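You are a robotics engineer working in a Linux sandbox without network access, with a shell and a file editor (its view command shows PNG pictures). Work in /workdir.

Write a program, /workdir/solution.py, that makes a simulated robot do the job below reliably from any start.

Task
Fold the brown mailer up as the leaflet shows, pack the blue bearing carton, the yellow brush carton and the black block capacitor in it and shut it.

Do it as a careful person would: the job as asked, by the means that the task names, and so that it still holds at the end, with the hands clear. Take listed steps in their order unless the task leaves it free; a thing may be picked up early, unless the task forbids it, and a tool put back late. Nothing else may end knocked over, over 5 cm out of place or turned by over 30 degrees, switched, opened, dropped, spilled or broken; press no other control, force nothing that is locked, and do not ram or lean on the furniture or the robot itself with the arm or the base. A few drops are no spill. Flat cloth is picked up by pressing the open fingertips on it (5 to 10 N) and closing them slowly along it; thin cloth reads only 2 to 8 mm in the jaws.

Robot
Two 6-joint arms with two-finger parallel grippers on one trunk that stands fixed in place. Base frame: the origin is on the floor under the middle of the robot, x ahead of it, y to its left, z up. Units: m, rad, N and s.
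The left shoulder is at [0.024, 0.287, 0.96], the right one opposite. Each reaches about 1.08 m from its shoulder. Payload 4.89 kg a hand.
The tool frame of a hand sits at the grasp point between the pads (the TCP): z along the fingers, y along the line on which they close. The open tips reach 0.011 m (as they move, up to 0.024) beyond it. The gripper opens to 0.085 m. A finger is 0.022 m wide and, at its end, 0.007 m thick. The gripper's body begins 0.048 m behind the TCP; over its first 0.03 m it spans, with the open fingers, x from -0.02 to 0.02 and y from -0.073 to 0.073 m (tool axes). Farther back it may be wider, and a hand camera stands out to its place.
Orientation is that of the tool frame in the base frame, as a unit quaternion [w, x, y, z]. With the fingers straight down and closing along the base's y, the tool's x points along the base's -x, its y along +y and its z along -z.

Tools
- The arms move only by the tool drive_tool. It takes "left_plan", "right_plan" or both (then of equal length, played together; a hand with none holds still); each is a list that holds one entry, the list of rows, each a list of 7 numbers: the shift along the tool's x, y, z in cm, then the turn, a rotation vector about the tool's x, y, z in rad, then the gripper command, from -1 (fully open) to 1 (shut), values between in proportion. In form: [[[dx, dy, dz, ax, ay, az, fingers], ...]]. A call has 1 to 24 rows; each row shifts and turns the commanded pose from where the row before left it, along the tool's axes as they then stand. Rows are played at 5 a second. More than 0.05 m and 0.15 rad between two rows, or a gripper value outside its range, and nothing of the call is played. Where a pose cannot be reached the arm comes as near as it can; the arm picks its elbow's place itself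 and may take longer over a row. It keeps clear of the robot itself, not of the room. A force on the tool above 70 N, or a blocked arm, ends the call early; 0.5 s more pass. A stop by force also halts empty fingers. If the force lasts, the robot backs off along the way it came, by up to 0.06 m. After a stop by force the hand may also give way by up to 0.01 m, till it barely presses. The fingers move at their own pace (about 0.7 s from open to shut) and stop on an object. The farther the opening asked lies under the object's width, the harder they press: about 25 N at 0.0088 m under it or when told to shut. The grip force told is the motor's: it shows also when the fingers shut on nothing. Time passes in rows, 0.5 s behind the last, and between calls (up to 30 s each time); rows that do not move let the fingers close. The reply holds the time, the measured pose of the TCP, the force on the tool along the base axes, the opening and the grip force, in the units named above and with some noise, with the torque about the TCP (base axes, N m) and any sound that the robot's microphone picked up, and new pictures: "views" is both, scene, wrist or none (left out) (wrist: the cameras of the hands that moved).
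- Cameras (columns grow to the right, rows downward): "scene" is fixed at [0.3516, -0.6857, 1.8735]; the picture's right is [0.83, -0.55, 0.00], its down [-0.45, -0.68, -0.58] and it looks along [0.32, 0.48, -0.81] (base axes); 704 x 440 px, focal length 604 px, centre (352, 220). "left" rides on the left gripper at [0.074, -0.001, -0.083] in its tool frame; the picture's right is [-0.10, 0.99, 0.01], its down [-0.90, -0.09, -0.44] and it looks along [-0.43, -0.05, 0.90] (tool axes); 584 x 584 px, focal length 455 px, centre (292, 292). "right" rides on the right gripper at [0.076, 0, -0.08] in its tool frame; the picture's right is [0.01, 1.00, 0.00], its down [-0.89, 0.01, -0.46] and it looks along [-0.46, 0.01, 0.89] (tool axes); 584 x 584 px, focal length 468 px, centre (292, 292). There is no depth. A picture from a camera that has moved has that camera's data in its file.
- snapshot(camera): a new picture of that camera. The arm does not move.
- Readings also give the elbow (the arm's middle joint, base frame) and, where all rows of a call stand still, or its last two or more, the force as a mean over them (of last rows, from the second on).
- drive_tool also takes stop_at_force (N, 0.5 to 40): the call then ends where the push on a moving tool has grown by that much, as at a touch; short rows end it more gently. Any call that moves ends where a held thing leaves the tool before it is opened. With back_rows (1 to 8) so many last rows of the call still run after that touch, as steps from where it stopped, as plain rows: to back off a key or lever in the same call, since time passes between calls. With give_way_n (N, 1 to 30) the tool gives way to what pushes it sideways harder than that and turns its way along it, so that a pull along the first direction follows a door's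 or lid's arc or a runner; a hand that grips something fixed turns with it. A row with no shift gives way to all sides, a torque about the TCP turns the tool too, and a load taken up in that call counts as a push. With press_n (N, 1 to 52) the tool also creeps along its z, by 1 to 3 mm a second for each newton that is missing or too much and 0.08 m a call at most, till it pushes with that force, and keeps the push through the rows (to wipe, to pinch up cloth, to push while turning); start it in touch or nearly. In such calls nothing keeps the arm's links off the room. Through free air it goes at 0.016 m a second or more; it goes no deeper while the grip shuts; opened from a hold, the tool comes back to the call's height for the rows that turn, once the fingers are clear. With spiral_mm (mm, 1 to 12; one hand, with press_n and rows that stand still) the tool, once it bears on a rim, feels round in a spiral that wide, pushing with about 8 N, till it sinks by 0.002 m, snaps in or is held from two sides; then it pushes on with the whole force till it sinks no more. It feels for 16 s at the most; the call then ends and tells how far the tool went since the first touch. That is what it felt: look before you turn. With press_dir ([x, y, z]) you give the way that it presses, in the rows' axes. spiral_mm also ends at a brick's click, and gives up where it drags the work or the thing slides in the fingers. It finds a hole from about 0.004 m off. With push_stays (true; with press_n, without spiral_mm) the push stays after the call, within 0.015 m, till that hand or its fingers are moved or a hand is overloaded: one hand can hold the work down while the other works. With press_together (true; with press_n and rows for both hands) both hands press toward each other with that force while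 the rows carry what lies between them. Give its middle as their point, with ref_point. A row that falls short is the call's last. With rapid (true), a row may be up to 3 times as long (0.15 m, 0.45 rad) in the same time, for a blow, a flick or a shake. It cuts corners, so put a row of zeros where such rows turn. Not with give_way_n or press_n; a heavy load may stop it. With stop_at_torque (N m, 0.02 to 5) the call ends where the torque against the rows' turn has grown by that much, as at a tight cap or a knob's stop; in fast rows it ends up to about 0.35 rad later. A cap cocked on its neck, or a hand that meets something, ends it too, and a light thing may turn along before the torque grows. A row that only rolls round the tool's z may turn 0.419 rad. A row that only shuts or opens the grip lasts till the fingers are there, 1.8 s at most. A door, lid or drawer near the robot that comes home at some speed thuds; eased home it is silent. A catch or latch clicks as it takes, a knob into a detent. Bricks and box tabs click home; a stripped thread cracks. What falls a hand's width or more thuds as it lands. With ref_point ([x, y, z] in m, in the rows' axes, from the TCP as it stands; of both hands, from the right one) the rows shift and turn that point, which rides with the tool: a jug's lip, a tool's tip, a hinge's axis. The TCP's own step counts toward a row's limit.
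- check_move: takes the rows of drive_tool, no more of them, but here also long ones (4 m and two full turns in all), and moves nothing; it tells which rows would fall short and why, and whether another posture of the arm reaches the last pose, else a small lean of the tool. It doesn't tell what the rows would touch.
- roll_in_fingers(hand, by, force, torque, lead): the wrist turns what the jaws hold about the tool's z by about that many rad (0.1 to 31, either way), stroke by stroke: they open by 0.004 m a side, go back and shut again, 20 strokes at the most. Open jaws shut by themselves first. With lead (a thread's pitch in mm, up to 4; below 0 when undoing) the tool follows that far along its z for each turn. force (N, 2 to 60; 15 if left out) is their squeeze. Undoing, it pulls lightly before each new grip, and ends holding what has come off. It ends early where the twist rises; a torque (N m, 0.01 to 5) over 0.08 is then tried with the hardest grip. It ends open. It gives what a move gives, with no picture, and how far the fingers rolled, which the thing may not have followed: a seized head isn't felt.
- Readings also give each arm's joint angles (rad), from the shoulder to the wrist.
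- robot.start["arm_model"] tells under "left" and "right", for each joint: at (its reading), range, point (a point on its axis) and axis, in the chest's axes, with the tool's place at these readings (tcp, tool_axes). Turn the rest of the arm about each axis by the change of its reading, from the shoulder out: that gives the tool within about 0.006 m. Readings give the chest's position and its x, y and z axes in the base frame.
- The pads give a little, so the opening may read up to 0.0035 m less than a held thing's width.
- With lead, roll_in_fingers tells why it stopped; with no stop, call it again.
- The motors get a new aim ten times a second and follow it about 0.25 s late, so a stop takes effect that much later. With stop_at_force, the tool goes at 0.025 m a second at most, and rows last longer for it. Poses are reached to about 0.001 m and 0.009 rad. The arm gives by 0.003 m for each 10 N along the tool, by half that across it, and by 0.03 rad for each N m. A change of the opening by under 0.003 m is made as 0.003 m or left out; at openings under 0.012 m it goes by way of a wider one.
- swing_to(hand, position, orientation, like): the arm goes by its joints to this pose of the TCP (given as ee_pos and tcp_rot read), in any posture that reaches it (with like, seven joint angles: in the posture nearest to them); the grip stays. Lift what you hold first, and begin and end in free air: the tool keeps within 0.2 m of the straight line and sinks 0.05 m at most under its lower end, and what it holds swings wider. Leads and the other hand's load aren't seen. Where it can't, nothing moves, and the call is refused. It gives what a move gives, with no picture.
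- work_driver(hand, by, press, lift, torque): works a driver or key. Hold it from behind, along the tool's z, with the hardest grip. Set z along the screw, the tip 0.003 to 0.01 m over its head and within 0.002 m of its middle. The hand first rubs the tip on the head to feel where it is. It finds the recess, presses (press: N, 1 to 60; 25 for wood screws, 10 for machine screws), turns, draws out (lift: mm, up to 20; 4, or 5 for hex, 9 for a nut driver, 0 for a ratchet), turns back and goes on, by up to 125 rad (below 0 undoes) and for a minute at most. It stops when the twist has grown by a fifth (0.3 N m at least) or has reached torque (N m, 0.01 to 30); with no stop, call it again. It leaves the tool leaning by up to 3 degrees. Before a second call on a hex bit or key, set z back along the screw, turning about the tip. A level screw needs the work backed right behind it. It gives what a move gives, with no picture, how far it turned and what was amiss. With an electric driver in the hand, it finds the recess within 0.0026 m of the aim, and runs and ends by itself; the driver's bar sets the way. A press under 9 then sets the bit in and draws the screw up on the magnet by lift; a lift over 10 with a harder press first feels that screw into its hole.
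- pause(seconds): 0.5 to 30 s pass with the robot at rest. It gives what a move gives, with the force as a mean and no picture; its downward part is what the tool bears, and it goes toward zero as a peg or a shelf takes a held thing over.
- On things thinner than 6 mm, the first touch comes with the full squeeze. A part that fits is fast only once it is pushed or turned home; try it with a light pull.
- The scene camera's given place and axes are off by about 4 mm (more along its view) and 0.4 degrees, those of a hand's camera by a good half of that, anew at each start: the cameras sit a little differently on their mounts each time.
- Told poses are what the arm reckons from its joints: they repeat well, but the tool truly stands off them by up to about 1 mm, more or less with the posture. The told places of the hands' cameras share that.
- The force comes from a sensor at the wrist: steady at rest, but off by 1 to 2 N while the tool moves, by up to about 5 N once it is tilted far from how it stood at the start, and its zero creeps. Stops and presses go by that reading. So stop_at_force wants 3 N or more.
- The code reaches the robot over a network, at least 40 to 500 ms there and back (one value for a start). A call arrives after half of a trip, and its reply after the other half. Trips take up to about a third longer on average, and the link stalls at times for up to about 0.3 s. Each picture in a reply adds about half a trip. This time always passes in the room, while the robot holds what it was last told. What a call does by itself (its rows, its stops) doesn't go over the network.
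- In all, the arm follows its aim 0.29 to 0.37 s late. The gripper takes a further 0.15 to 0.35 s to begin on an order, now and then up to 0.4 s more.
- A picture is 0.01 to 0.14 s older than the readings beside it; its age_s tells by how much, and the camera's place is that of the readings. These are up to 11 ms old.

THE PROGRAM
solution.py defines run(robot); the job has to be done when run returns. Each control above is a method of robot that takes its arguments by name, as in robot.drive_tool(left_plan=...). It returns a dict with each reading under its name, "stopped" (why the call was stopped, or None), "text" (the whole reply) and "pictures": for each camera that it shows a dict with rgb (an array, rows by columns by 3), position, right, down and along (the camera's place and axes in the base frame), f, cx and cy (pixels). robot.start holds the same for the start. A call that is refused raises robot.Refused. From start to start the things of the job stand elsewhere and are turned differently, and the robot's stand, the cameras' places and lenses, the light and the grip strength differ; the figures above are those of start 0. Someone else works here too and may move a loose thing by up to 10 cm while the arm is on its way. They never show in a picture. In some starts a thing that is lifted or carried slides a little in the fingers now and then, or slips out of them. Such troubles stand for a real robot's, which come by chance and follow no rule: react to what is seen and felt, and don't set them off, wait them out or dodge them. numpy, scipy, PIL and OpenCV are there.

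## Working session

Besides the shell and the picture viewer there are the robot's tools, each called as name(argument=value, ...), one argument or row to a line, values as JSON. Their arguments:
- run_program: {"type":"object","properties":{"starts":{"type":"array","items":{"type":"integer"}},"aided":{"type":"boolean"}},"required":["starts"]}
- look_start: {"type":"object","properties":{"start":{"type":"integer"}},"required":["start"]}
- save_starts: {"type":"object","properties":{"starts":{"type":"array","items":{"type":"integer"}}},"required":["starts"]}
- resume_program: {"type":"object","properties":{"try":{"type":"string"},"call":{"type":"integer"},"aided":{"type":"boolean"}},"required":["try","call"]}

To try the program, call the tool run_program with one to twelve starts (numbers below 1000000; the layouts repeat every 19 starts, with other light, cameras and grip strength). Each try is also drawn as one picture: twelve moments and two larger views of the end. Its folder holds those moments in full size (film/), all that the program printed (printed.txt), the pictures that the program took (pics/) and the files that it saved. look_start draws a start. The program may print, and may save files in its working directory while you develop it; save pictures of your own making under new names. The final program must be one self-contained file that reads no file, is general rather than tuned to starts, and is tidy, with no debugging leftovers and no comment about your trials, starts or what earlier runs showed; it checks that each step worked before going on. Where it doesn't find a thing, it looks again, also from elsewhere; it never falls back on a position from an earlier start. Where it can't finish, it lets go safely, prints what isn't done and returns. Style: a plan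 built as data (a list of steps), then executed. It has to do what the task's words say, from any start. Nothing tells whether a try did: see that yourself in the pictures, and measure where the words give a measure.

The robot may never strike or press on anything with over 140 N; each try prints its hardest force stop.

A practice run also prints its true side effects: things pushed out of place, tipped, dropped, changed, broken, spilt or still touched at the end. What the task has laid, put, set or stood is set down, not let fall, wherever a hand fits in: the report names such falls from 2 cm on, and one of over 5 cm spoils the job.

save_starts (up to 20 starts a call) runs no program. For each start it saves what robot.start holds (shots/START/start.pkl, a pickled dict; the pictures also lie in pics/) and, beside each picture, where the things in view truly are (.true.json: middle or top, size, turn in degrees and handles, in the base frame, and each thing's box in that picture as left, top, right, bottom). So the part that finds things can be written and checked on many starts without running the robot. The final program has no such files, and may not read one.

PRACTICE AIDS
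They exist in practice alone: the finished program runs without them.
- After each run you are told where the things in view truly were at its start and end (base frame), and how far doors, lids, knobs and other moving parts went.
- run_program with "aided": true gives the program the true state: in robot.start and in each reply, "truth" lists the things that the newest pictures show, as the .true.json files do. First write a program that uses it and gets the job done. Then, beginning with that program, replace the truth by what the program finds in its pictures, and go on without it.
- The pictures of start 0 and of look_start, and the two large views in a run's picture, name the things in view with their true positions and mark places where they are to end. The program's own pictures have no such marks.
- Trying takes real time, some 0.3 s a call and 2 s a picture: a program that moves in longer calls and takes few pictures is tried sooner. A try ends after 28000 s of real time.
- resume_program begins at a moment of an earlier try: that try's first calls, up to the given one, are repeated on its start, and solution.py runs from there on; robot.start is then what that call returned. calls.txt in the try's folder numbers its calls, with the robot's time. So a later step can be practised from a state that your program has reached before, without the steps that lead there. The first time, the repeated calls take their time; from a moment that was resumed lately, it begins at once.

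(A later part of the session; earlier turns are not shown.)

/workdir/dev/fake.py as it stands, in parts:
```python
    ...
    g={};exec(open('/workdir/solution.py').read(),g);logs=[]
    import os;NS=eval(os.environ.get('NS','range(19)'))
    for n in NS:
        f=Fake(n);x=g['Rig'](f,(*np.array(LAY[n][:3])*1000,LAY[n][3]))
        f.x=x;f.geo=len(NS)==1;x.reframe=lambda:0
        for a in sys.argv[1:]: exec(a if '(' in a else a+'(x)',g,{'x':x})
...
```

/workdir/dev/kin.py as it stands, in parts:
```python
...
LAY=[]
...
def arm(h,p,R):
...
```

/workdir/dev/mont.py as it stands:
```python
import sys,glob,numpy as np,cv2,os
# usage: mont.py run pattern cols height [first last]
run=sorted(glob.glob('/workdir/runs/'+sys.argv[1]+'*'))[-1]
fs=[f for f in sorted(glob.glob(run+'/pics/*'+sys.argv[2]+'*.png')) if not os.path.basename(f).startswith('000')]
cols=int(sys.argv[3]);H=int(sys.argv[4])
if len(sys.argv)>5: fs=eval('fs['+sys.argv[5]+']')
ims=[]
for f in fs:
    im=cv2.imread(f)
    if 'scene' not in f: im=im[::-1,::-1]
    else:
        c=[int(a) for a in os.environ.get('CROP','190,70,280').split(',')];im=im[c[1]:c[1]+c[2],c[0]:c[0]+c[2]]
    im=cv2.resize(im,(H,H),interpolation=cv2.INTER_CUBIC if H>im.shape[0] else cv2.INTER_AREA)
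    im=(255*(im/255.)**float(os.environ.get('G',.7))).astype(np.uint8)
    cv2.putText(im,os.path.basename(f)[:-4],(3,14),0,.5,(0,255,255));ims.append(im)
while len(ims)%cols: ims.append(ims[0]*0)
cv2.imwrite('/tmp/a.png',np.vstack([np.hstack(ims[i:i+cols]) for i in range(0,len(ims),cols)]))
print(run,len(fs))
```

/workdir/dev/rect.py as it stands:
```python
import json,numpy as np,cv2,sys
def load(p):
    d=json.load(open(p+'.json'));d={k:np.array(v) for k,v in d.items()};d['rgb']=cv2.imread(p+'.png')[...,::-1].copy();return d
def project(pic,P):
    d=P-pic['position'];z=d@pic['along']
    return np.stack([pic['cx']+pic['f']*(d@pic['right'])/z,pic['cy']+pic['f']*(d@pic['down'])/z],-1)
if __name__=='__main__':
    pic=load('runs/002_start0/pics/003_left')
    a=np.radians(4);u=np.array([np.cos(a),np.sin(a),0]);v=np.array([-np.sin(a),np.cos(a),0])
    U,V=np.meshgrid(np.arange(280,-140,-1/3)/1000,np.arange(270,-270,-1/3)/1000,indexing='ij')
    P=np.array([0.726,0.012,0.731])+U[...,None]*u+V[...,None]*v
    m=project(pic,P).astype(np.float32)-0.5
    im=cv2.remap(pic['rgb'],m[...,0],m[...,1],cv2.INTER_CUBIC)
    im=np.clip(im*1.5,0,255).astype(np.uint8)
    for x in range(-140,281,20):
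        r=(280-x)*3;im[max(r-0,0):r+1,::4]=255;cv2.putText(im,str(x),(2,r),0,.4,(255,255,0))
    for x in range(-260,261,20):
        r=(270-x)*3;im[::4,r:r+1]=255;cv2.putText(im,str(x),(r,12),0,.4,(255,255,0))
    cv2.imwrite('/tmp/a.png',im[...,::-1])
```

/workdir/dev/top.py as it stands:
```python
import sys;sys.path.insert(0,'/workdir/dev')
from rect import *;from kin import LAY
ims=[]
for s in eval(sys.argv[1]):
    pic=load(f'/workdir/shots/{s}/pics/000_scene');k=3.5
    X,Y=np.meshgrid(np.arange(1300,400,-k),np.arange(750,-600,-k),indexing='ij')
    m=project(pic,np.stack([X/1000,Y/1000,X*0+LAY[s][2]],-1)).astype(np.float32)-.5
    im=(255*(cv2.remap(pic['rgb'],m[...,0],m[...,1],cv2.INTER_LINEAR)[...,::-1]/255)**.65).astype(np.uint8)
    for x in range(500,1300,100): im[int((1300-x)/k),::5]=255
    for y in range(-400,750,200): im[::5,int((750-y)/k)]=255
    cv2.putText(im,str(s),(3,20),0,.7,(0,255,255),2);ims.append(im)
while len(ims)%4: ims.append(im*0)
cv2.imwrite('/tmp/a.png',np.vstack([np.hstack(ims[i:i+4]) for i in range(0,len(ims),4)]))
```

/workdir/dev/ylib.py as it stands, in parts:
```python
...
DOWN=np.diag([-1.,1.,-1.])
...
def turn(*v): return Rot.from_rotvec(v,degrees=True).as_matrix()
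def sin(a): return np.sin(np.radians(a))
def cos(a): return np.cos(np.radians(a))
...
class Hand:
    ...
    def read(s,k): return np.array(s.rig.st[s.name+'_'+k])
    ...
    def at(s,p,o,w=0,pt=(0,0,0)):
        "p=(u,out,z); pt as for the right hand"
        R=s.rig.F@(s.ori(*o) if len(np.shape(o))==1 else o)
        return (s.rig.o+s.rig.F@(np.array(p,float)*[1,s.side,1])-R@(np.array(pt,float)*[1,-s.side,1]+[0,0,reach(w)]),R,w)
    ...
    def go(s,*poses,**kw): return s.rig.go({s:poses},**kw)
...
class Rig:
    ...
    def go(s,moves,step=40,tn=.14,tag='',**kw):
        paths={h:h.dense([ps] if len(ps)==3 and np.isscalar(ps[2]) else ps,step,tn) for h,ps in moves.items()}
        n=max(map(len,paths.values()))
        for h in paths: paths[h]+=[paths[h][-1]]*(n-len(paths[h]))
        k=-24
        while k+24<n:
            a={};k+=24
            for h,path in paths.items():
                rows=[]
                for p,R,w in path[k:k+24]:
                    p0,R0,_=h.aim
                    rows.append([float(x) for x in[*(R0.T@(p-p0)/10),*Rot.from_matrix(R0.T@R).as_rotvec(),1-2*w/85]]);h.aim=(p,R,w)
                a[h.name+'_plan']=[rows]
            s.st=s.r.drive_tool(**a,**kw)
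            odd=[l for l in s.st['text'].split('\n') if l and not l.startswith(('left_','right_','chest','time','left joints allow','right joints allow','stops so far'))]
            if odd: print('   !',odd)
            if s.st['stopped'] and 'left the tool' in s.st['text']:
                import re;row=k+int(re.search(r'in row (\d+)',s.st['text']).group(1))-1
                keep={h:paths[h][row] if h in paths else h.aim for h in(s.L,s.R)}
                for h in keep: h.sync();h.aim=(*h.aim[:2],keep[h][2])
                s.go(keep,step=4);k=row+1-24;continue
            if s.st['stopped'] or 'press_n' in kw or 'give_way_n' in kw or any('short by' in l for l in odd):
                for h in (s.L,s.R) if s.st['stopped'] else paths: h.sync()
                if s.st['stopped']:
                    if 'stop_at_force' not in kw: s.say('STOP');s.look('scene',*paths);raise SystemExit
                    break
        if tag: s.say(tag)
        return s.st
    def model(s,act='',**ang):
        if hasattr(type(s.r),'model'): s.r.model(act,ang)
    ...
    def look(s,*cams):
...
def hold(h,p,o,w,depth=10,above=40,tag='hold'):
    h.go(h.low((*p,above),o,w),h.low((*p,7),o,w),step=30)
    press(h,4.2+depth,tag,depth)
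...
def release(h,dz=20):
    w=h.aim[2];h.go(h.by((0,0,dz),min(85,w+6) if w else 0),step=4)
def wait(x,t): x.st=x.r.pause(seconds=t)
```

View /workdir/start0/pics/000_scene.png

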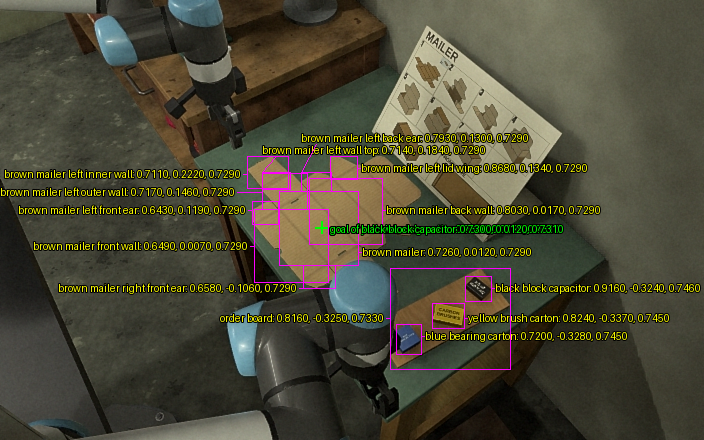

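```bash
cd /workdir && python3 dev/top.py "range(12)" && cp /tmp/a.png /tmp/b.png && python3 dev/top.py "range(12,19)"; python3 - <<'E'
import pickle,numpy as np
for s in range(19):
    d=pickle.load(open(f'/workdir/shots/{s}/start.pkl','rb'))
    print(s,np.round(d['left_ee_pos'],2),np.round(d['right_ee_pos'],2),np.round(d['right_joint angles'],2),np.round(d['right_elbow'],2),np.round(d['pictures']['scene']['position'],2))
E
```

```text
0 [0.61 0.13 1.02] [ 0.54 -0.43  0.99] [-0.29  0.    0.    1.96  1.96  1.57 -0.3 ] [ 0.06 -0.41  1.38] [ 0.35 -0.69  1.87]
1 [0.53 0.19 1.01] [ 0.61 -0.4   1.  ] [-0.22  0.16  0.    1.78  1.94  1.57 -0.22] [ 0.13 -0.43  1.38] [0.54 0.5  1.55]
2 [0.71 0.29 1.  ] [ 0.6  -0.33  0.99] [-0.09  0.17  0.    1.79  1.96  1.57 -0.09] [ 0.13 -0.42  1.38] [ 0.63 -0.57  1.49]
3 [0.51 0.23 1.04] [ 0.36 -0.39  1.07] [-0.36 -0.54  0.    2.15  1.61  1.57 -0.37] [-0.14 -0.34  1.33] [ 0.42 -0.58  1.65]
4 [0.71 0.21 0.97] [ 0.61 -0.38  0.99] [-0.18  0.16  0.    1.79  1.95  1.57 -0.18] [ 0.13 -0.42  1.38] [0.24 1.19 1.82]
5 [0.55 0.12 1.04] [ 0.52 -0.4   1.04] [-0.24 -0.08  0.    1.91  1.83  1.57 -0.24] [ 0.03 -0.4   1.38] [0.62 0.52 1.52]
6 [0.55 0.08 1.04] [ 0.63 -0.46  1.  ] [-0.3   0.21  0.    1.72  1.92  1.57 -0.3 ] [ 0.15 -0.44  1.38] [0.61 0.48 1.46]
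7 [0.6  0.09 1.02] [ 0.62 -0.44  0.96] [-0.28  0.22  0.    1.81  2.03  1.57 -0.29] [ 0.15 -0.44  1.37] [0.56 0.53 1.45]
8 [0.56 0.05 1.05] [ 0.52 -0.38  1.02] [-0.2  -0.06  0.    1.94  1.87  1.57 -0.2 ] [ 0.03 -0.41  1.38] [0.6  0.81 1.64]
9 [0.54 0.28 0.98] [ 0.33 -0.29  0.96] [ 0.   -0.5   0.    2.4   1.9   1.57  0.  ] [-0.14 -0.41  1.33] [0.45 0.8  1.49]
10 [0.62 0.16 0.97] [ 0.7  -0.32  0.96] [-0.06  0.41  0.    1.55  1.96  1.57 -0.06] [ 0.23 -0.42  1.35] [0.71 0.7  1.34]
11 [0.55 0.11 1.07] [ 0.56 -0.3   1.01] [-0.02  0.05  0.    1.85  1.91  1.57 -0.02] [ 0.08 -0.41  1.38] [0.55 0.55 1.43]
12 [0.61 0.18 0.97] [ 0.66 -0.37  1.04] [-0.13  0.24  0.    1.55  1.8   1.57 -0.13] [ 0.16 -0.43  1.37] [0.69 0.59 1.4 ]
13 [0.64 0.07 0.96] [ 0.52 -0.47  0.96] [-0.4  -0.02  0.    2.06  2.05  1.57 -0.4 ] [ 0.06 -0.41  1.38] [0.64 0.45 1.43]
14 [0.6  0.17 1.07] [ 0.65 -0.46  1.05] [-0.29  0.22  0.    1.57  1.79  1.57 -0.29] [ 0.15 -0.44  1.37] [0.56 0.57 1.38]
15 [0.56 0.05 1.04] [ 0.59 -0.48  0.99] [-0.36  0.14  0.    1.82  1.96  1.57 -0.36] [ 0.12 -0.43  1.38] [0.49 0.5  1.32]
16 [0.62 0.16 0.97] [ 0.66 -0.34  1.  ] [-0.09  0.3   0.    1.6   1.9   1.57 -0.09] [ 0.18 -0.42  1.37] [0.56 0.48 1.53]
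17 [0.58 0.19 0.98] [ 0.57 -0.3   1.06] [-0.03  0.04  0.    1.74  1.78  1.57 -0.03] [ 0.08 -0.41  1.39] [0.53 0.97 1.59]
18 [0.54 0.15 1.02] [ 0.56 -0.48  0.98] [-0.39  0.07  0.    1.91  1.99  1.57 -0.39] [ 0.09 -0.43  1.38] [0.6  0.6  1.35]
```

View /tmp/b.png

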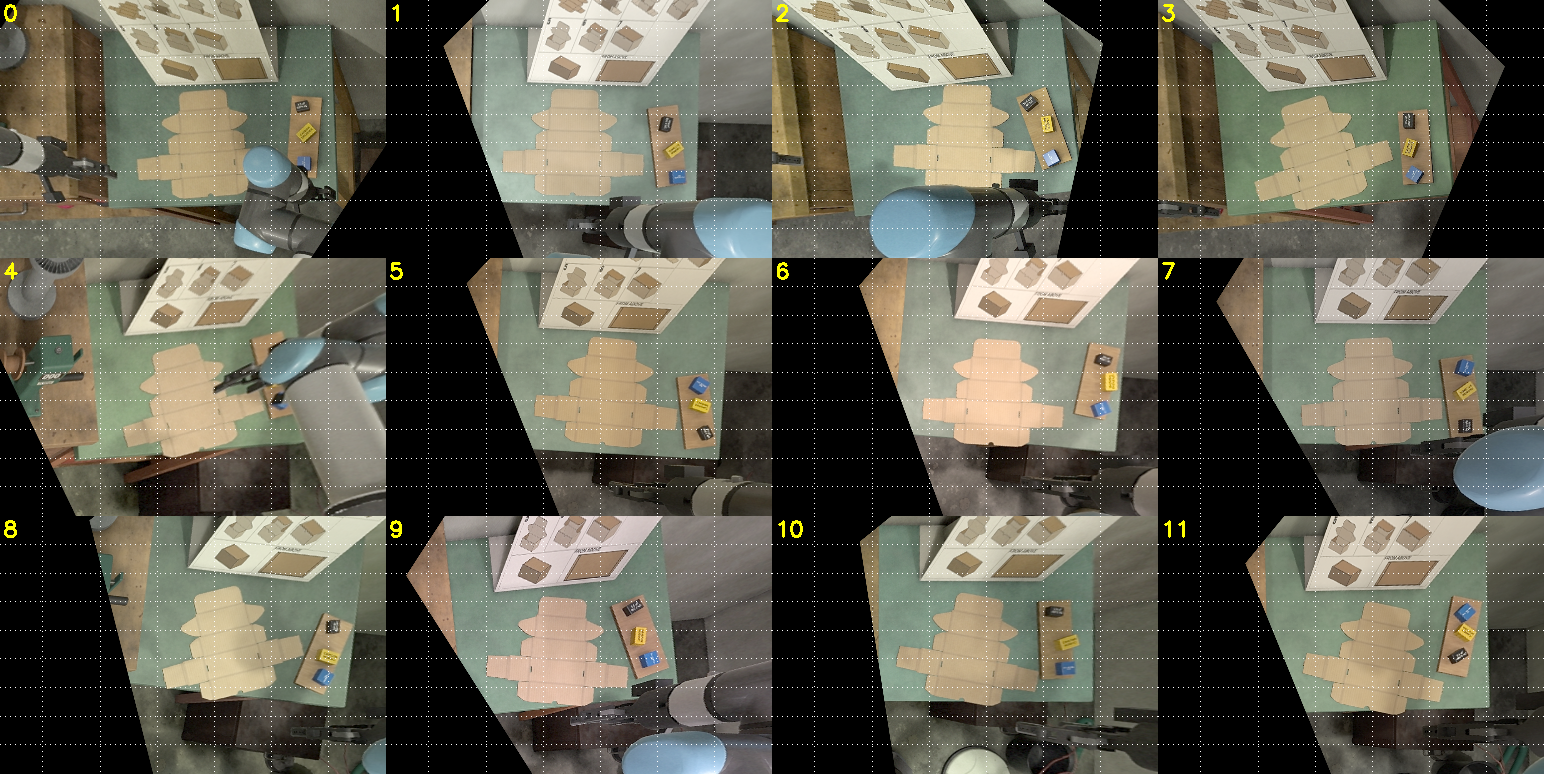

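View /tmp/a.png

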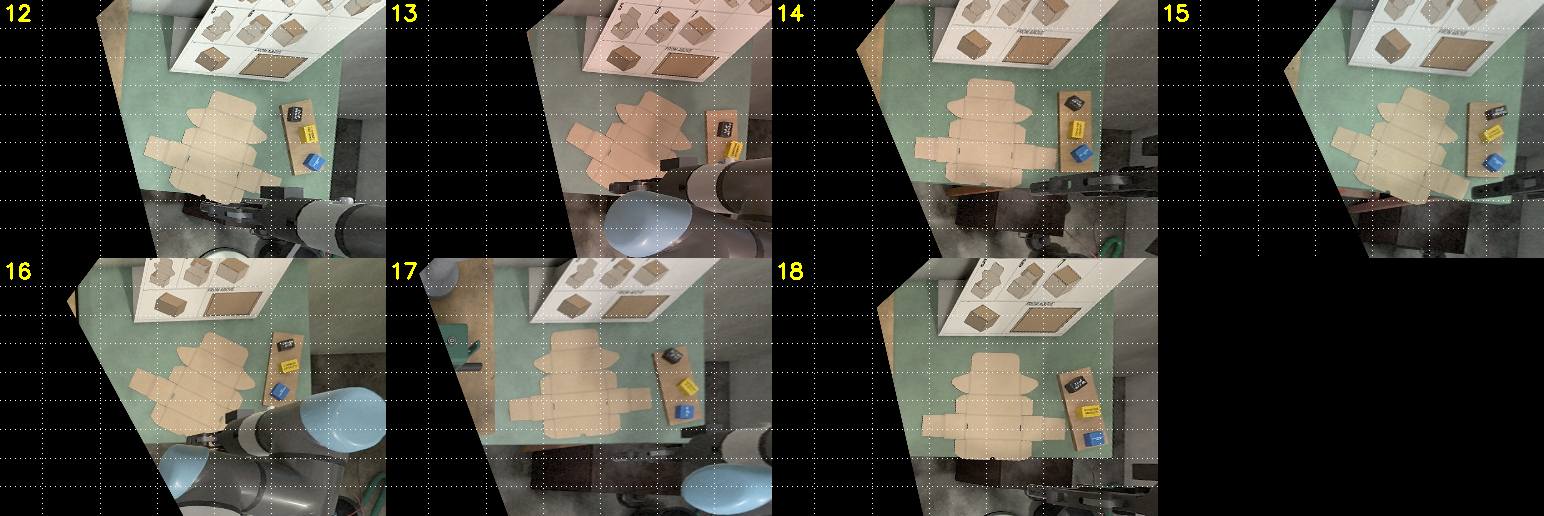

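```bash
cd /workdir && sed -n '/^def run/,$p' solution.py; ls runs | tail -5; cat runs/037_start9/printed.txt | head -60; python3 - <<'E'
import pickle,numpy as np,pprint
d=pickle.load(open('/workdir/shots/9/start.pkl','rb'))
pprint.pprint(d['arm_model']['right'],width=200)
E
```

```text
def run(robot):
    x=Rig(robot,(0,0,0,0));R=x.R
    S=np.array([60,-420,0.]);z=R.aim[0][2]
    print(R.read('joint angles')*100,R.read('elbow')*1000)
    def pose(az,r): return (S+r*np.array([cos(az),sin(az),0])+134*np.array([-sin(az),cos(az),0])+[0,0,z],DOWN,85)
    a0=np.degrees(R.read('joint angles')[0]);r0=300
    for az in (0,20,40,-15,-30):
        R.go(*[pose(a,r0) for a in np.linspace(a0,az,6)]);a0=az
        for r in range(r0+10,620,6):
            p=pose(az,r)
            try: R.go(p)
            except SystemExit: break
            if np.linalg.norm(R.read('ee_pos')*1000-p[0])>3: break
        print(az,r,R.read('ee_pos')*1000-p[0],R.read('elbow')*1000,np.degrees(R.read('joint angles')[:4]))
        R.go(pose(az,r0),step=10)
034_start0
035_start0
036_start0
037_start3
037_start9
[  0.  -49.9   0.  240.  190.1 157.1   0. ] [-144.1 -413.  1333. ]
   ! ['the right forearm leant on something, up to 14 N']
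   ! ['the right forearm leant on something, up to 59 N', 'hardest press of base, trunk or arm so far: 59 N']
0 376 [-2.6  1.   2.9] [ -19.2 -413.1 1378. ] [  0.  -10.7   0.  126.5]
   ! ['the right forearm leant on something, up to 58 N', 'hardest press of base, trunk or arm so far: 59 N']
   ! ['hardest press of base, trunk or arm so far: 59 N']
   ! ['hardest press of base, trunk or arm so far: 59 N']
   ! ['hardest press of base, trunk or arm so far: 59 N']
   ! ['hardest press of base, trunk or arm so far: 59 N']
   ! ['hardest press of base, trunk or arm so far: 59 N']
   ! ['hardest press of base, trunk or arm so far: 59 N']
   ! ['hardest press of base, trunk or arm so far: 59 N']
   ! ['hardest press of base, trunk or arm so far: 59 N']
   ! ['hardest press of base, trunk or arm so far: 59 N']
   ! ['the right forearm leant on something, up to 20 N', 'hardest press of base, trunk or arm so far: 59 N']
   ! ['the right forearm leant on something, up to 64 N', 'hardest press of base, trunk or arm so far: 64 N']
20 364 [-3.1  0.4  3.4] [ -30.1 -445.  1374.9] [ 20.  -12.6   0.  127.8]
   ! ['the right forearm leant on something, up to 64 N', 'hardest press of base, trunk or arm so far: 64 N']
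   ! ['the right forearm leant on something, up to 23 N', 'hardest press of base, trunk or arm so far: 64 N', 'stopped in row 6 (right hand): the arm was blocked (forearm on something outside); the commanded pose is now the measured one']
STOP t 29.1 L[536.8 276.7 972.9] F[-1.  0.7 -0.5] w85.1 R[ 218.2 -132.6 953.2] F[-0.3 0.1 -0.2] w85.1
     box [753. 157. 740.] -5.0 0 
{'at': [-0.00017, -0.49986, 0.0, 2.4, 1.90031, 1.5701, 0.0],
 'axis': [[0.0, 0.0, 1.0], [0.0002, 1.0, 0.0], [0.0, 0.0, 0.0], [0.0002, 1.0, 0.0], [-0.0002, -1.0, 0.0], [-1.0, 0.0002, -0.0002], [0.0002, 0.0008, -1.0]],
 'point': [[0.06, -0.42, 0.0], [0.06, -0.282, 0.0], [0.06, -0.282, 0.0], [-0.1437, -0.413, 0.373], [0.2272, -0.413, 0.2462], [0.2272, -0.286, 0.2462], [0.3273, -0.286, 0.1462]],
 'range': [[-2.96706, 2.96706], [-1.65806, 1.95477], [0.0, 0.0], [0.03491, 2.86234], [-1.15192, 4.76475], [-2.96706, 2.96706], [-3.05433, 3.05433]],
 'slides': [False, False, False, False, False, False, False],
 'tcp': [0.3273, -0.2859, 0.0042],
 'tool_axes': [[-1.0, 0.0002, -0.0002], [0.0002, 1.0, 0.0008], [0.0002, 0.0008, -1.0]]}
```

```bash
cd /workdir && (sed "s/            if odd: print('   !',odd)/            s.odd=[l for l in odd if 'hardest' not in l]/" dev/ylib.py; cat <<'E'
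def run(robot):
    x=Rig(robot,(0,0,0,0));R=x.R
    S=np.array([60,-420,0.]);z=880
    def pose(az,r): return (S+r*np.array([cos(az),sin(az),0])+134*np.array([-sin(az),cos(az),0])+[0,0,z],turn(0,0,az)@DOWN,85)
    a0=np.degrees(R.read('joint angles')[0]);r0=270
    for az in (20,0,-15,-30,-45,-60):
        try: R.go(*[pose(a,r0) for a in np.linspace(a0,az,6)]);a0=az
        except SystemExit: pass
        if x.odd: print('turn',az,x.odd)
        for r in range(r0+10,560,4):
            p=pose(az,r)
            try: R.go(p)
            except SystemExit: break
            if x.odd: break
        print(az,r,R.read('elbow')*1000,np.degrees(R.read('joint angles')[:4]),x.odd)
        R.go(pose(az,r0),step=10)
E
) > solution.py
```

```text
(no output)
```

run_program(
  starts=[3,9],
)

```text
start 3: the program ran to its end; ended at 8 s after 9 calls; force stops 0; side effects: none; picture: runs/038_start3/film.png
truly, at the start (base frame, m): brown mailer middle [0.705, 0.18, 0.726], turned -73.0 degrees; blue bearing carton middle [0.687, -0.148, 0.741], turned 148.0 degrees; brown mailer inside top [0.709, 0.181, 0.727], turned -73.0 degrees; yellow brush carton middle [0.778, -0.133, 0.742], turned 162.0 degrees; black block capacitor middle [0.871, -0.127, 0.742], turned 0.0 degrees; brown mailer left front ear middle [0.6, 0.266, 0.726], turned to -0.0 degrees (shut 90.0, open 0.0); brown mailer front wall middle [0.632, 0.157, 0.726], turned to -0.0 degrees (shut 90.0, open 0.0); brown mailer left outer wall middle [0.665, 0.308, 0.726], turned to -0.0 degrees (shut 90.0, open 0.0); brown mailer left wall top middle [0.654, 0.345, 0.726], turned to -0.0 degrees (shut 90.0, open 0.0); brown mailer left inner wall middle [0.643, 0.381, 0.726], turned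 to -0.0 degrees (shut 90.0, open 0.0); brown mailer right front ear middle [0.667, 0.05, 0.726], turned to -0.0 degrees (shut 90.0, open 0.0); brown mailer left back ear middle [0.743, 0.31, 0.726], turned to 0.0 degrees (shut 90.0, open 0.0); brown mailer back wall middle [0.779, 0.203, 0.726], turned to -0.0 degrees (shut 90.0, open 0.0); brown mailer right outer wall middle [0.745, 0.052, 0.726], turned to -0.0 degrees (shut 90.0, open 0.0); brown mailer left lid wing middle [0.816, 0.332, 0.726], turned to 0.0 degrees (shut 90.0, open 0.0); brown mailer right wall top middle [0.756, 0.015, 0.726], turned to -0.0 degrees (shut 90.0, open 0.0)
truly, at the end (base frame, m): brown mailer middle [0.705, 0.18, 0.726], turned -73.0 degrees; blue bearing carton middle [0.687, -0.148, 0.741], turned 148.0 degrees; brown mailer inside top [0.709, 0.181, 0.727], turned -73.0 degrees; yellow brush carton middle [0.778, -0.133, 0.742], turned 162.0 degrees; black block capacitor middle [0.871, -0.127, 0.742], turned 0.0 degrees; brown mailer left front ear middle [0.6, 0.266, 0.726], turned to -0.0 degrees (shut 90.0, open 0.0); brown mailer front wall middle [0.632, 0.157, 0.726], turned to -0.0 degrees (shut 90.0, open 0.0); brown mailer left outer wall middle [0.665, 0.308, 0.726], turned to -0.0 degrees (shut 90.0, open 0.0); brown mailer left wall top middle [0.654, 0.345, 0.726], turned to -0.0 degrees (shut 90.0, open 0.0); brown mailer left inner wall middle [0.643, 0.381, 0.726], turned to -0.0 degrees (shut 90.0, open 0.0); brown mailer right front ear middle [0.667, 0.05, 0.726], turned to -0.0 degrees (shut 90.0, open 0.0); brown mailer left back ear middle [0.743, 0.31, 0.726], turned to 0.0 degrees (shut 90.0, open 0.0); brown mailer back wall middle [0.779, 0.203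, 0.726], turned to -0.0 degrees (shut 90.0, open 0.0); brown mailer right outer wall middle [0.745, 0.052, 0.726], turned to -0.0 degrees (shut 90.0, open 0.0); brown mailer left lid wing middle [0.816, 0.332, 0.726], turned to 0.0 degrees (shut 90.0, open 0.0)
truly, parts that move: brown mailer left front ear turns from 90 (shut) to 0 (open) degrees: -0 at the start, -0 to -0 on the way, -0 at the end; brown mailer front wall turns from 90 (shut) to 0 (open) degrees: -0 at the start, -0 to -0 on the way, -0 at the end; brown mailer left outer wall turns from 90 (shut) to 0 (open) degrees: -0 at the start, -0 to -0 on the way, -0 at the end; brown mailer left wall top turns from 90 (shut) to 0 (open) degrees: -0 at the start, -0 to -0 on the way, -0 at the end; brown mailer left inner wall turns from 90 (shut) to 0 (open) degrees: -0 at the start, -0 to -0 on the way, -0 at the end; brown mailer right front ear turns from 90 (shut) to 0 (open) degrees: -0 at the start, -0 to -0 on the way, -0 at the end; brown mailer left back ear turns from 90 (shut) to 0 (open) degrees: 0 at the start, 0 to 0 on the way, 0 at the end; brown mailer back wall turns from 90 (shut) to 0 (open) degrees: -0 at the start, -0 to -0 on the way, -0 at the end
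STOP t 3.1 L[ 512.  228.3 1026.9] F[ 0.7 -0.2 -0.1] w85.3 R[ 322.5 -272.6 869.3] F[-0.5 0.1 0.4] w85.3
turn 20 ['the right forearm leant on something, up to 18 N', 'stopped in row 13 (right hand): the arm was blocked (forearm on something outside); the commanded pose is now the measured one']
STOP t 5.0 L[ 511.2 229.8 1027.1] F[ 0.6 -0.3 0.2] w85.3 R[ 314.9 -259.8 870.7] F[-0.7 0.4 -0.2] w85.3
20 280 [ -81.6 -428.  1360. ] [  6.  -19.6   0.  147. ] ['the right forearm leant on something, up to 56 N', 'stopped in row 3 (right hand): the arm was blocked; the commanded pose is now the measured one']
STOP t 7.0 L[ 511.5 230.7 1026.8] F[ 0.1 -0.3 0.1] w85.3 R[ 306.2 -249.5 870.6] F[ 0. -0.2 -0.6] w85.3

start 9: the program ran to its end; ended at 92 s after 92 calls; force stops 0; side effects: none; picture: runs/038_start9/film.png
truly, at the start (base frame, m): brown mailer middle [0.753, 0.157, 0.74], turned -95.0 degrees; blue bearing carton middle [0.787, -0.146, 0.755], turned -163.0 degrees; brown mailer inside top [0.757, 0.156, 0.741], turned -95.0 degrees; yellow brush carton middle [0.866, -0.109, 0.754], turned -5.0 degrees; black block capacitor middle [0.965, -0.091, 0.754], turned -59.0 degrees; brown mailer left front ear middle [0.687, 0.276, 0.74], turned to -0.0 degrees (shut 90.0, open 0.0); brown mailer front wall middle [0.676, 0.163, 0.74], turned to -0.0 degrees (shut 90.0, open 0.0); brown mailer left outer wall middle [0.764, 0.29, 0.74], turned to -0.0 degrees (shut 90.0, open 0.0); brown mailer left wall top middle [0.767, 0.329, 0.74], turned to -0.0 degrees (shut 90.0, open 0.0); brown mailer left inner wall middle [0.77, 0.367, 0.74], turned to -0.0 degrees (shut 90.0, open 0.0); brown mailer right front ear middle [0.668, 0.051, 0.74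], turned to -0.0 degrees (shut 90.0, open 0.0); brown mailer left back ear middle [0.837, 0.263, 0.74], turned to 0.0 degrees (shut 90.0, open 0.0); brown mailer back wall middle [0.829, 0.15, 0.74], turned to -0.0 degrees (shut 90.0, open 0.0); brown mailer right outer wall middle [0.741, 0.023, 0.74], turned to -0.0 degrees (shut 90.0, open 0.0); brown mailer right wall top middle [0.738, -0.015, 0.74], turned to -0.0 degrees (shut 90.0, open 0.0); brown mailer right back ear middle [0.818, 0.038, 0.74], turned to 0.0 degrees (shut 90.0, open 0.0)
truly, at the end (base frame, m): brown mailer middle [0.753, 0.157, 0.74], turned -95.0 degrees; blue bearing carton middle [0.787, -0.146, 0.755], turned -163.0 degrees; brown mailer inside top [0.757, 0.156, 0.741], turned -95.0 degrees; yellow brush carton middle [0.866, -0.109, 0.754], turned -5.0 degrees; black block capacitor middle [0.965, -0.091, 0.754], turned -59.0 degrees; brown mailer left front ear middle [0.687, 0.276, 0.74], turned to -0.0 degrees (shut 90.0, open 0.0); brown mailer front wall middle [0.676, 0.163, 0.74], turned to -0.0 degrees (shut 90.0, open 0.0); brown mailer left outer wall middle [0.764, 0.29, 0.74], turned to -0.0 degrees (shut 90.0, open 0.0); brown mailer left wall top middle [0.767, 0.329, 0.74], turned to -0.0 degrees (shut 90.0, open 0.0); brown mailer left inner wall middle [0.77, 0.367, 0.74], turned to -0.0 degrees (shut 90.0, open 0.0); brown mailer right front ear middle [0.668, 0.051, 0.74], turned to -0.0 degrees (shut 90.0, open 0.0); brown mailer left back ear middle [0.837, 0.263, 0.74], turned to 0.0 degrees (shut 90.0, open 0.0); brown mailer back wall middle [0.829, 0.15, 0.74], turned to -0.0 degrees (shut 90.0, open 0.0); brown mailer right outer wall middle [0.741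, 0.023, 0.74], turned to -0.0 degrees (shut 90.0, open 0.0); brown mailer right wall top middle [0.738, -0.015, 0.74], turned to -0.0 degrees (shut 90.0, open 0.0); brown mailer right back ear middle [0.818, 0.038, 0.74], turned to 0.0 degrees (shut 90.0, open 0.0)
truly, parts that move: brown mailer left front ear turns from 90 (shut) to 0 (open) degrees: -0 at the start, -0 to -0 on the way, -0 at the end; brown mailer front wall turns from 90 (shut) to 0 (open) degrees: -0 at the start, -0 to -0 on the way, -0 at the end; brown mailer left outer wall turns from 90 (shut) to 0 (open) degrees: -0 at the start, -0 to -0 on the way, -0 at the end; brown mailer left wall top turns from 90 (shut) to 0 (open) degrees: -0 at the start, -0 to -0 on the way, -0 at the end; brown mailer left inner wall turns from 90 (shut) to 0 (open) degrees: -0 at the start, -0 to -0 on the way, -0 at the end; brown mailer right front ear turns from 90 (shut) to 0 (open) degrees: -0 at the start, -0 to -0 on the way, -0 at the end; brown mailer left back ear turns from 90 (shut) to 0 (open) degrees: 0 at the start, 0 to 0 on the way, 0 at the end; brown mailer back wall turns from 90 (shut) to 0 (open) degrees: -0 at the start, -0 to -0 on the way, -0 at the end
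20 312 [ -23.9 -442.8 1375.9] [ 20.1 -11.8   0.  142.1] ['the right forearm leant on something, up to 24 N']
0 324 [ -12.  -412.9 1378.9] [  0.1  -9.8   0.  140.6] ['the right forearm leant on something, up to 9 N']
-15 332 [  -1.1 -396.3 1379.9] [-15.1  -8.8   0.  140.1] ['the right forearm leant on something, up to 40 N']
-30 332 [   7.9 -382.2 1379.9] [-30.1  -8.7   0.  140. ] ['the right forearm leant on something, up to 16 N']
STOP t 73.8 L[537.2 275.8 972.7] F[-0.7 0.4 -0.2] w85.1 R[ 388.5 -550.1 869.3] F[-0.2 0.3 -0.5] w85.1
-45 336 [  15.  -367.1 1378.9] [-44.   -9.4   0.  140.2] ['the right forearm leant on something, up to 70 N', 'stopped in row 1 (right hand): the arm was blocked (forearm on something outside); the commanded pose is now the measured one']
-60 332 [  34.  -362.  1379.9] [-59.9  -8.6   0.  139.6] ['the right forearm leant on something, up to 31 N']
```

```bash
cd /workdir
cat >> dev/kin.py <<'E'
# front edge x at y=0, yaw, left edge y
TAB=[(588,2,372),(586,-.5,456),(625,7,466),(595,5,505),(627,4,487),(616,-3,361),(645,-4,350),(652,0,416),(680,-6.5,338),(646,3,527),(641,-2,500),(628,.5,388),(614,-4,393),(640,-5,290),(649,-2,392),(633,-5,305),(634,3,455),(649,0,434),(603,0,360)]
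E
sed -i "s/f.x=x;f.geo/x.tab=TAB[n];f.x=x;f.geo/; s/'range(19)'))/'[i for i in range(19) if i not in(3,9)]'))/" dev/fake.py
cat > dev/sg.py <<'E'
def grip(H,a,pitch=0,r=45,w=0,dz=0,out=55):
    p=np.array([-83-r*cos(a),r*sin(a)]);p=np.array([[cos(pitch),sin(pitch)],[-sin(pitch),cos(pitch)]])@p
    return H.at((41.5+p[0],out,p[1]+1.4+dz),(90-a-pitch,0,90),w)
def station(x,back,left,yaw=0):
    ex,a,ly=x.tab;y=ly-left
    return np.array([ex-y*np.tan(np.radians(a))+back,y,x.o[2]]),turn(0,0,a+yaw)
def carry(x,H,o,F,tag='carried'):
    p,R,w=H.aim;D=F@x.F.T
    goal=(o+D@(p-x.o),D@R,w);x.o,x.F=o,F
    H.go(goal,step=10,tn=.05,tag=tag)
def first(x):
    L,R=x.L,x.R
    hold(L,(0,0),(10,0,0),70,4)
    carry(x,L,*station(x,75,300));x.look(L,'scene')
    R.go(grip(R,25,r=110,w=80,dz=60),grip(R,25,r=90,w=80),tag='before');x.look(R)
    R.go(grip(R,25,w=80),step=8,tag='around');x.look(R)
    R.go(grip(R,25),step=6,tag='grip');x.look(R,'scene')
    x.model(FW=25)
    release(L,30)
    carry(x,R,*station(x,-15,300,-10))
    hold(L,(175,50),(15,20,60),0,9);x.look(L,'scene')
    R.go(*[grip(R,max(0,25-p),p,r=44) for p in range(3,121,3)],tag='over');wait(x,8);x.look(R,L,'scene')
    R.go(*[grip(R,0,p) for p in range(116,67,-4)],tag='rest')
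    release(L,20);L.go(L.at((120,220,120),(15,0,30)),L.at((-20,220,150),(15,0,30)),tag='away')
    R.go(*[grip(R,68-p,p) for p in range(64,-1,-4)],grip(R,80),tag='flat');x.look(L,'scene')
    x.model(FW=80,BW=68)
    carry(x,R,*station(x,75,300))
    R.go(*[grip(R,a,r=44.5) for a in range(84,117,4)],tag='front');wait(x,6);x.look(L,'scene')
    R.go(*[grip(R,a) for a in range(110,89,-5)],tag='up');x.look(L,R,'scene')
E
(cat dev/ylib.py dev/sg.py; echo "def run(robot):
    x=Rig(robot,(726,12,727.5,4));x.tab=(588,2,372);first(x)") > solution.py; python3 dev/fake.py first
```

```text
hold       slack   85@8  sine  994@8  gap  214@11 ly  398@2  elb   28@5 
carried    slack   96@8  sine  994@8  gap  220@11 ly  432@10 elb   28@5 
before     slack  172@8  sine  685@10 gap   21@10 ly  432@10 elb   23@5 
around     slack  172@8  sine  703@10 gap   21@16 ly  432@10 elb  298@1 
grip       slack  172@8  sine  719@10 gap   21@16 ly  432@10 elb  312@1 
carried    slack  171@8  sine  522@1  gap   34@16 ly  432@10 elb  249@1 
hold       slack  122@8  sine  522@1  gap  112@2  ly  530@4  elb  249@1 
over       slack  -43@10 sine  523@1  gap   59@10 ly  530@4  elb  223@0 
rest       slack  -26@10 sine  921@10 gap   60@10 ly  530@4  elb  225@0 
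away       slack  124@8  sine  921@10 gap   58@10 ly  608@10 elb  225@0 
flat       slack  175@10 sine  949@10 gap  127@10 ly  495@8  elb  222@0 
carried    slack  123@10 sine  991@10 gap  157@10 ly  495@8  elb  255@0 
front      slack  -27@10 sine  975@10 gap  177@8  ly  495@8  elb  302@0 
up         slack   -1@10 sine  984@10 gap  182@8  ly  495@8  elb  313@0 
```

```bash
cd /workdir && python3 - <<'E'
import json,numpy as np,sys
sys.path.insert(0,'dev')
from kin import *
out=[]
for s in range(19):
    T=json.load(open(f'shots/{s}/pics/000_scene.true.json'))['things']
    t=[t for t in T if t['name']=='order board'][0]
    if s==0: print(t,[t['name'] for t in T if 'mailer' not in t['name']])
    a=np.radians(t['yaw']);R=np.array([[np.cos(a),-np.sin(a)],[np.sin(a),np.cos(a)]])
    C=np.array([np.array(t['centre'][:2])+R@(np.array(t['size'][:2])/2*[i,j]) for i in(-1,1) for j in(-1,1)])*1000
    C=C[np.argsort(-C[:,1])][:2];C=C[np.argsort(C[:,0])]
    print(s,C.round().tolist(),TAB[s],np.round(LAY[s],3),t['size'])
    out.append(int(C[:,1].max()))
print(out)
E
```

```text
{'name': 'order board', 'centre': [0.816, -0.325, 0.733], 'size': [0.104, 0.279, 0.009], 'yaw': -95.0, 'tilt': 0, 'foot_top_z': [0.728, 0.737], 'box': [390, 268, 510, 369]} ['blue bearing carton', 'yellow brush carton', 'black block capacitor', 'order board']
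0 [[682.0, -261.0], [960.0, -285.0]] (588, 2, 372) [0.726 0.012 0.728 4.   ] [0.104, 0.279, 0.009]
1 [[650.0, -202.0], [926.0, -168.0]] (586, -0.5, 456) [ 0.733  0.088  0.722 -1.   ] [0.105, 0.278, 0.01]
2 [[712.0, -193.0], [963.0, -107.0]] (625, 7, 466) [ 0.754  0.079  0.733 -3.   ] [0.108, 0.266, 0.009]Traceback (most recent call last):
  File "<stdin>", line 7, in <module>
IndexError: list index out of range
```

```bash
cd /workdir && cat >> dev/kin.py <<'E'
BOARD=[-261,-185,-160,-90,-165,-280,-310,-270,-292,-95,-186,-235,-270,-340,-250,-335,-170,-215,-270]
TAB=[(*t,b) for t,b in zip(TAB,BOARD)]
E
python3 - <<'E'
s=open('/workdir/dev/sg.py').read()
s=s.replace("ex,a,ly=x.tab;y=ly-left","ex,a,ly,by=x.tab;y=max(by+575-left,min(0,ly-left-30))")
open('/workdir/dev/sg.py','w').write(s)
E
(cat dev/ylib.py dev/sg.py; echo "def run(robot):
    x=Rig(robot,(726,12,727.5,4));x.tab=(588,2,372,-261);first(x)") > solution.py; python3 dev/fake.py first
```

```text
hold       slack   85@8  sine  994@8  gap  214@11 ly  398@2  elb   28@5 
carried    slack   96@8  sine  994@8  gap  217@11 ly  349@2  elb   28@5 
before     slack  156@8  sine  731@1  gap   29@16 ly  349@2  elb   22@5 
around     slack  156@8  sine  752@1  gap   21@16 ly  349@2  elb  317@1 
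grip       slack  156@8  sine  770@1  gap   21@16 ly  349@2  elb  331@1 
carried    slack  155@8  sine  554@1  gap   34@16 ly  349@2  elb  265@1 
hold       slack  112@8  sine  554@1  gap  112@2  ly  474@2  elb  265@1 
over       slack   -2@2  sine  555@1  gap   67@10 ly  474@2  elb  212@0 
rest       slack   19@2  sine  933@10 gap   74@10 ly  474@2  elb  212@0 
away       slack  114@8  sine  933@10 gap   81@10 ly  536@4  elb  212@0 
flat       slack  262@10 sine  955@1  gap  157@10 ly  463@8  elb  210@0 
carried    slack  201@10 sine  992@1  gap  165@8  ly  463@8  elb  246@0 
front      slack   33@16 sine  984@1  gap  177@8  ly  463@8  elb  293@0 
up         slack   62@16 sine  989@1  gap  182@8  ly  463@8  elb  304@0 
```

run_program(
  starts=[0],
  aided=true,
)

```text
start 0: the program crashed; ended at 41 s after 20 calls; force stops 0; side effects: mailer front is still touched; mailer lid is still touched; mailer hangs over the edge; picture: runs/039_start0/film.png
truly, at the start (base frame, m): brown mailer middle [0.726, 0.012, 0.729], turned -86.0 degrees; blue bearing carton middle [0.72, -0.328, 0.745], turned 178.0 degrees; brown mailer inside top [0.73, 0.012, 0.731], turned -86.0 degrees; yellow brush carton middle [0.824, -0.337, 0.745], turned -48.0 degrees; black block capacitor middle [0.916, -0.324, 0.746], turned -79.0 degrees; brown mailer left front ear middle [0.643, 0.119, 0.729], turned to -0.0 degrees (shut 90.0, open 0.0); brown mailer left outer wall middle [0.717, 0.146, 0.729], turned to -0.0 degrees (shut 90.0, open 0.0); brown mailer left wall top middle [0.714, 0.184, 0.729], turned to -0.0 degrees (shut 90.0, open 0.0); brown mailer front wall middle [0.649, 0.007, 0.729], turned to -0.0 degrees (shut 90.0, open 0.0); brown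 mailer left inner wall middle [0.711, 0.222, 0.729], turned to -0.0 degrees (shut 90.0, open 0.0); brown mailer left back ear middle [0.793, 0.13, 0.729], turned to 0.0 degrees (shut 90.0, open 0.0); brown mailer back wall middle [0.803, 0.017, 0.729], turned to -0.0 degrees (shut 90.0, open 0.0); brown mailer right front ear middle [0.658, -0.106, 0.729], turned to -0.0 degrees (shut 90.0, open 0.0); brown mailer left lid wing middle [0.868, 0.134, 0.729], turned to 0.0 degrees (shut 90.0, open 0.0); order board middle [0.816, -0.325, 0.733], turned -95.0 degrees; brown mailer right inner wall middle [0.74, -0.198, 0.729], turned to -0.0 degrees (shut 90.0, open 0.0)
truly, at the end (base frame, m): brown mailer middle [0.594, 0.011, 0.73], turned -96.0 degrees; blue bearing carton middle [0.72, -0.328, 0.745], turned 178.0 degrees; brown mailer inside top [0.598, 0.011, 0.732], turned -96.0 degrees; yellow brush carton middle [0.824, -0.337, 0.745], turned -48.0 degrees; black block capacitor middle [0.916, -0.324, 0.746], turned -79.0 degrees; brown mailer lid middle [0.745, -0.006, 0.729], turned to 0.0 degrees (shut 90.0, open 0.0); brown mailer left lid wing middle [0.755, 0.106, 0.729], turned to 0.0 degrees (shut 90.0, open 0.0); brown mailer front wall middle [0.52, 0.019, 0.744], turned to 19.3 degrees (shut 90.0, open 0.0); brown mailer right front ear middle [0.509, -0.093, 0.743], turned to 0.0 degrees (shut 90.0, open 0.0); brown mailer back wall middle [0.67, 0.003, 0.729], turned to 1.2 degrees (shut 90.0, open 0.0); brown mailer tuck flap middle [0.816, -0.013, 0.729], turned to 0.0 degrees (shut 90.0, open 0.0); brown mailer left back ear middle [0.681, 0.115, 0.729], turned to 0.0 degrees (shut 90.0, open 0.0); brown mailer right outer wall middle [0.579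, -0.122, 0.73], turned to 0.2 degrees (shut 90.0, open 0.0); brown mailer right wall top middle [0.575, -0.161, 0.731], turned to -0.0 degrees (shut 90.0, open 0.0); brown mailer right lid wing middle [0.731, -0.116, 0.729], turned to 0.0 degrees (shut 90.0, open 0.0); brown mailer left front ear middle [0.533, 0.131, 0.743], turned to 0.0 degrees (shut 90.0, open 0.0)
truly, parts that move: brown mailer left front ear turns from 90 (shut) to 0 (open) degrees: -0 at the start, -0 to -0 on the way, 0 at the end; brown mailer left outer wall turns from 90 (shut) to 0 (open) degrees: -0 at the start, -0 to -0 on the way, 0 at the end; brown mailer left wall top turns from 90 (shut) to 0 (open) degrees: -0 at the start, -0 to -0 on the way, 0 at the end; brown mailer front wall turns from 90 (shut) to 0 (open) degrees: -0 at the start, -0 to 21.5 on the way, 19.3 at the end; brown mailer left inner wall turns from 90 (shut) to 0 (open) degrees: -0 at the start, -0 to -0 on the way, -0 at the end; brown mailer left back ear turns from 90 (shut) to 0 (open) degrees: 0 at the start, 0 to 0 on the way, 0 at the end; brown mailer back wall turns from 90 (shut) to 0 (open) degrees: -0 at the start, -0 to 1.2 on the way, 1.2 at the end; brown mailer right front ear turns from 90 (shut) to 0 (open) degrees: -0 at the start, -0 to -0 on the way, 0 at the end
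hold t 5.4 L[0.4 0.4 4.4] F[-0.6 0.9 8.2] w71.3 R[-215.4 -423.6 255.6] F[-0.1 -0.2 0.2] w85.3
carried t 8.0 L[1.9 0.3 5. ] F[2.8 0. 8.2] w71.3 R[-137.1 -435.1 255.6] F[-0.2 0.  0.1] w85.3
     box [10.4 -2.4  1.5] 2.0 0 
before t 14.1 L[1.2 0.2 4.6] F[2. 0.3 8.3] w71.3 R[-123.4 -55.2  39.6] F[-2.9 0.  1.6] w80.3
     box [10.4 -2.4  1.5] 2.0 0 
around t 17.3 L[1.1 0.2 4.6] F[2.1 0.5 8.2] w71.3 R[-82.1 -55.2 20.7] F[-3.1 -0.7 1.4] w80.3
     box [10.4 -2.4  1.5] 2.0 0 
grip t 24.3 L[0.3 0.2 4.5] F[-0.1 -0.1 8.8] w71.3 R[-80.8 -54.8 20.6] F[0. 0.7 1.4] w3.6
     box [10.4 -2.4  1.5] 2.0 0 FW=22
   ! ["right hand out of reach, approached as far as the arm can: row 10 (row 10: the arm would meet the robot's body; short by 0.005 m and 0.0 rad)"]
carried t 32.0 L[88.7 12.6 32.4] F[-0.  0.2 0.4] w76.3 R[-68.6 -55.1 20.9] F[-1.5 -0.1 3.1] w4.0
hold t 37.4 L[175.4 50.5  6.9] F[-0.7 -1. 16.6] w0.0 R[-68.7 -54.9 21.4] F[-1.2 -0.3 3.2] w4.0
     box [21.7  0.   2.5] -6.0 1 FW=19
   ! ["right hand out of reach, approached as far as the arm can: row 1 (row 1: the arm would meet the robot's body; short by 0.013 m and 0.035 rad)"]
Traceback (most recent call last):
  File "solution.py", line 133, in run
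    x=Rig(robot,(726,12,727.5,4));x.tab=(588,2,372,-261);first(x)
                                                         ~~~~~^^^
  File "solution.py", line 124, in first
    R.go(*[grip(R,max(0,25-p),p,r=44) for p in range(3,121,3)],tag='over');wait(x,8);x.look(R,L,'scene')
    ~~~~^^^^^^^^^^^^^^^^^^^^^^^^^^^^^^^^^^^^^^^^^^^^^^^^^^^^^^^^^^^^^^^^^^
  File "solution.py", line 29, in go
    def go(s,*poses,**kw): return s.rig.go({s:poses},**kw)
                                  ~~~~~~~~^^^^^^^^^^^^^^^^
  File "solution.py", line 65, in go
    s.st=s.r.drive_tool(**a,**kw)
         ~~~~~~~~~~~~~~^^^^^^^^^^
Refused: row 1 steps farther than a row can; nothing moved
```

```bash
cd /workdir && python3 dev/mont.py 039 "" 5 300; python3 - <<'E'
import sys;sys.path.insert(0,'dev')
from kin import *;from ylib import *
R=turn(0,0,-8)@turn(0,-65,0)@turn(0,0,90)@DOWN
p=np.array([573,14,727.5])+turn(0,0,-8)@[-72,-55,21]-24*R[:,2]
for a,b,r in arm('right',p/1000,R)[2]: print(a*1000,b*1000)
E
```

```text
/workdir/runs/039_start0 8
[ 302.4 -145.9 1176.2] [ 307.7 -129.4  784.5]
[ 345.1 -162.5  784.5] [212.6 -45.2 784.5]
[191.2 -69.4 746.3] [255.3   3.1 860.9]
[210.4   9.4 882. ] [373.8 -13.5 805.1]
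```

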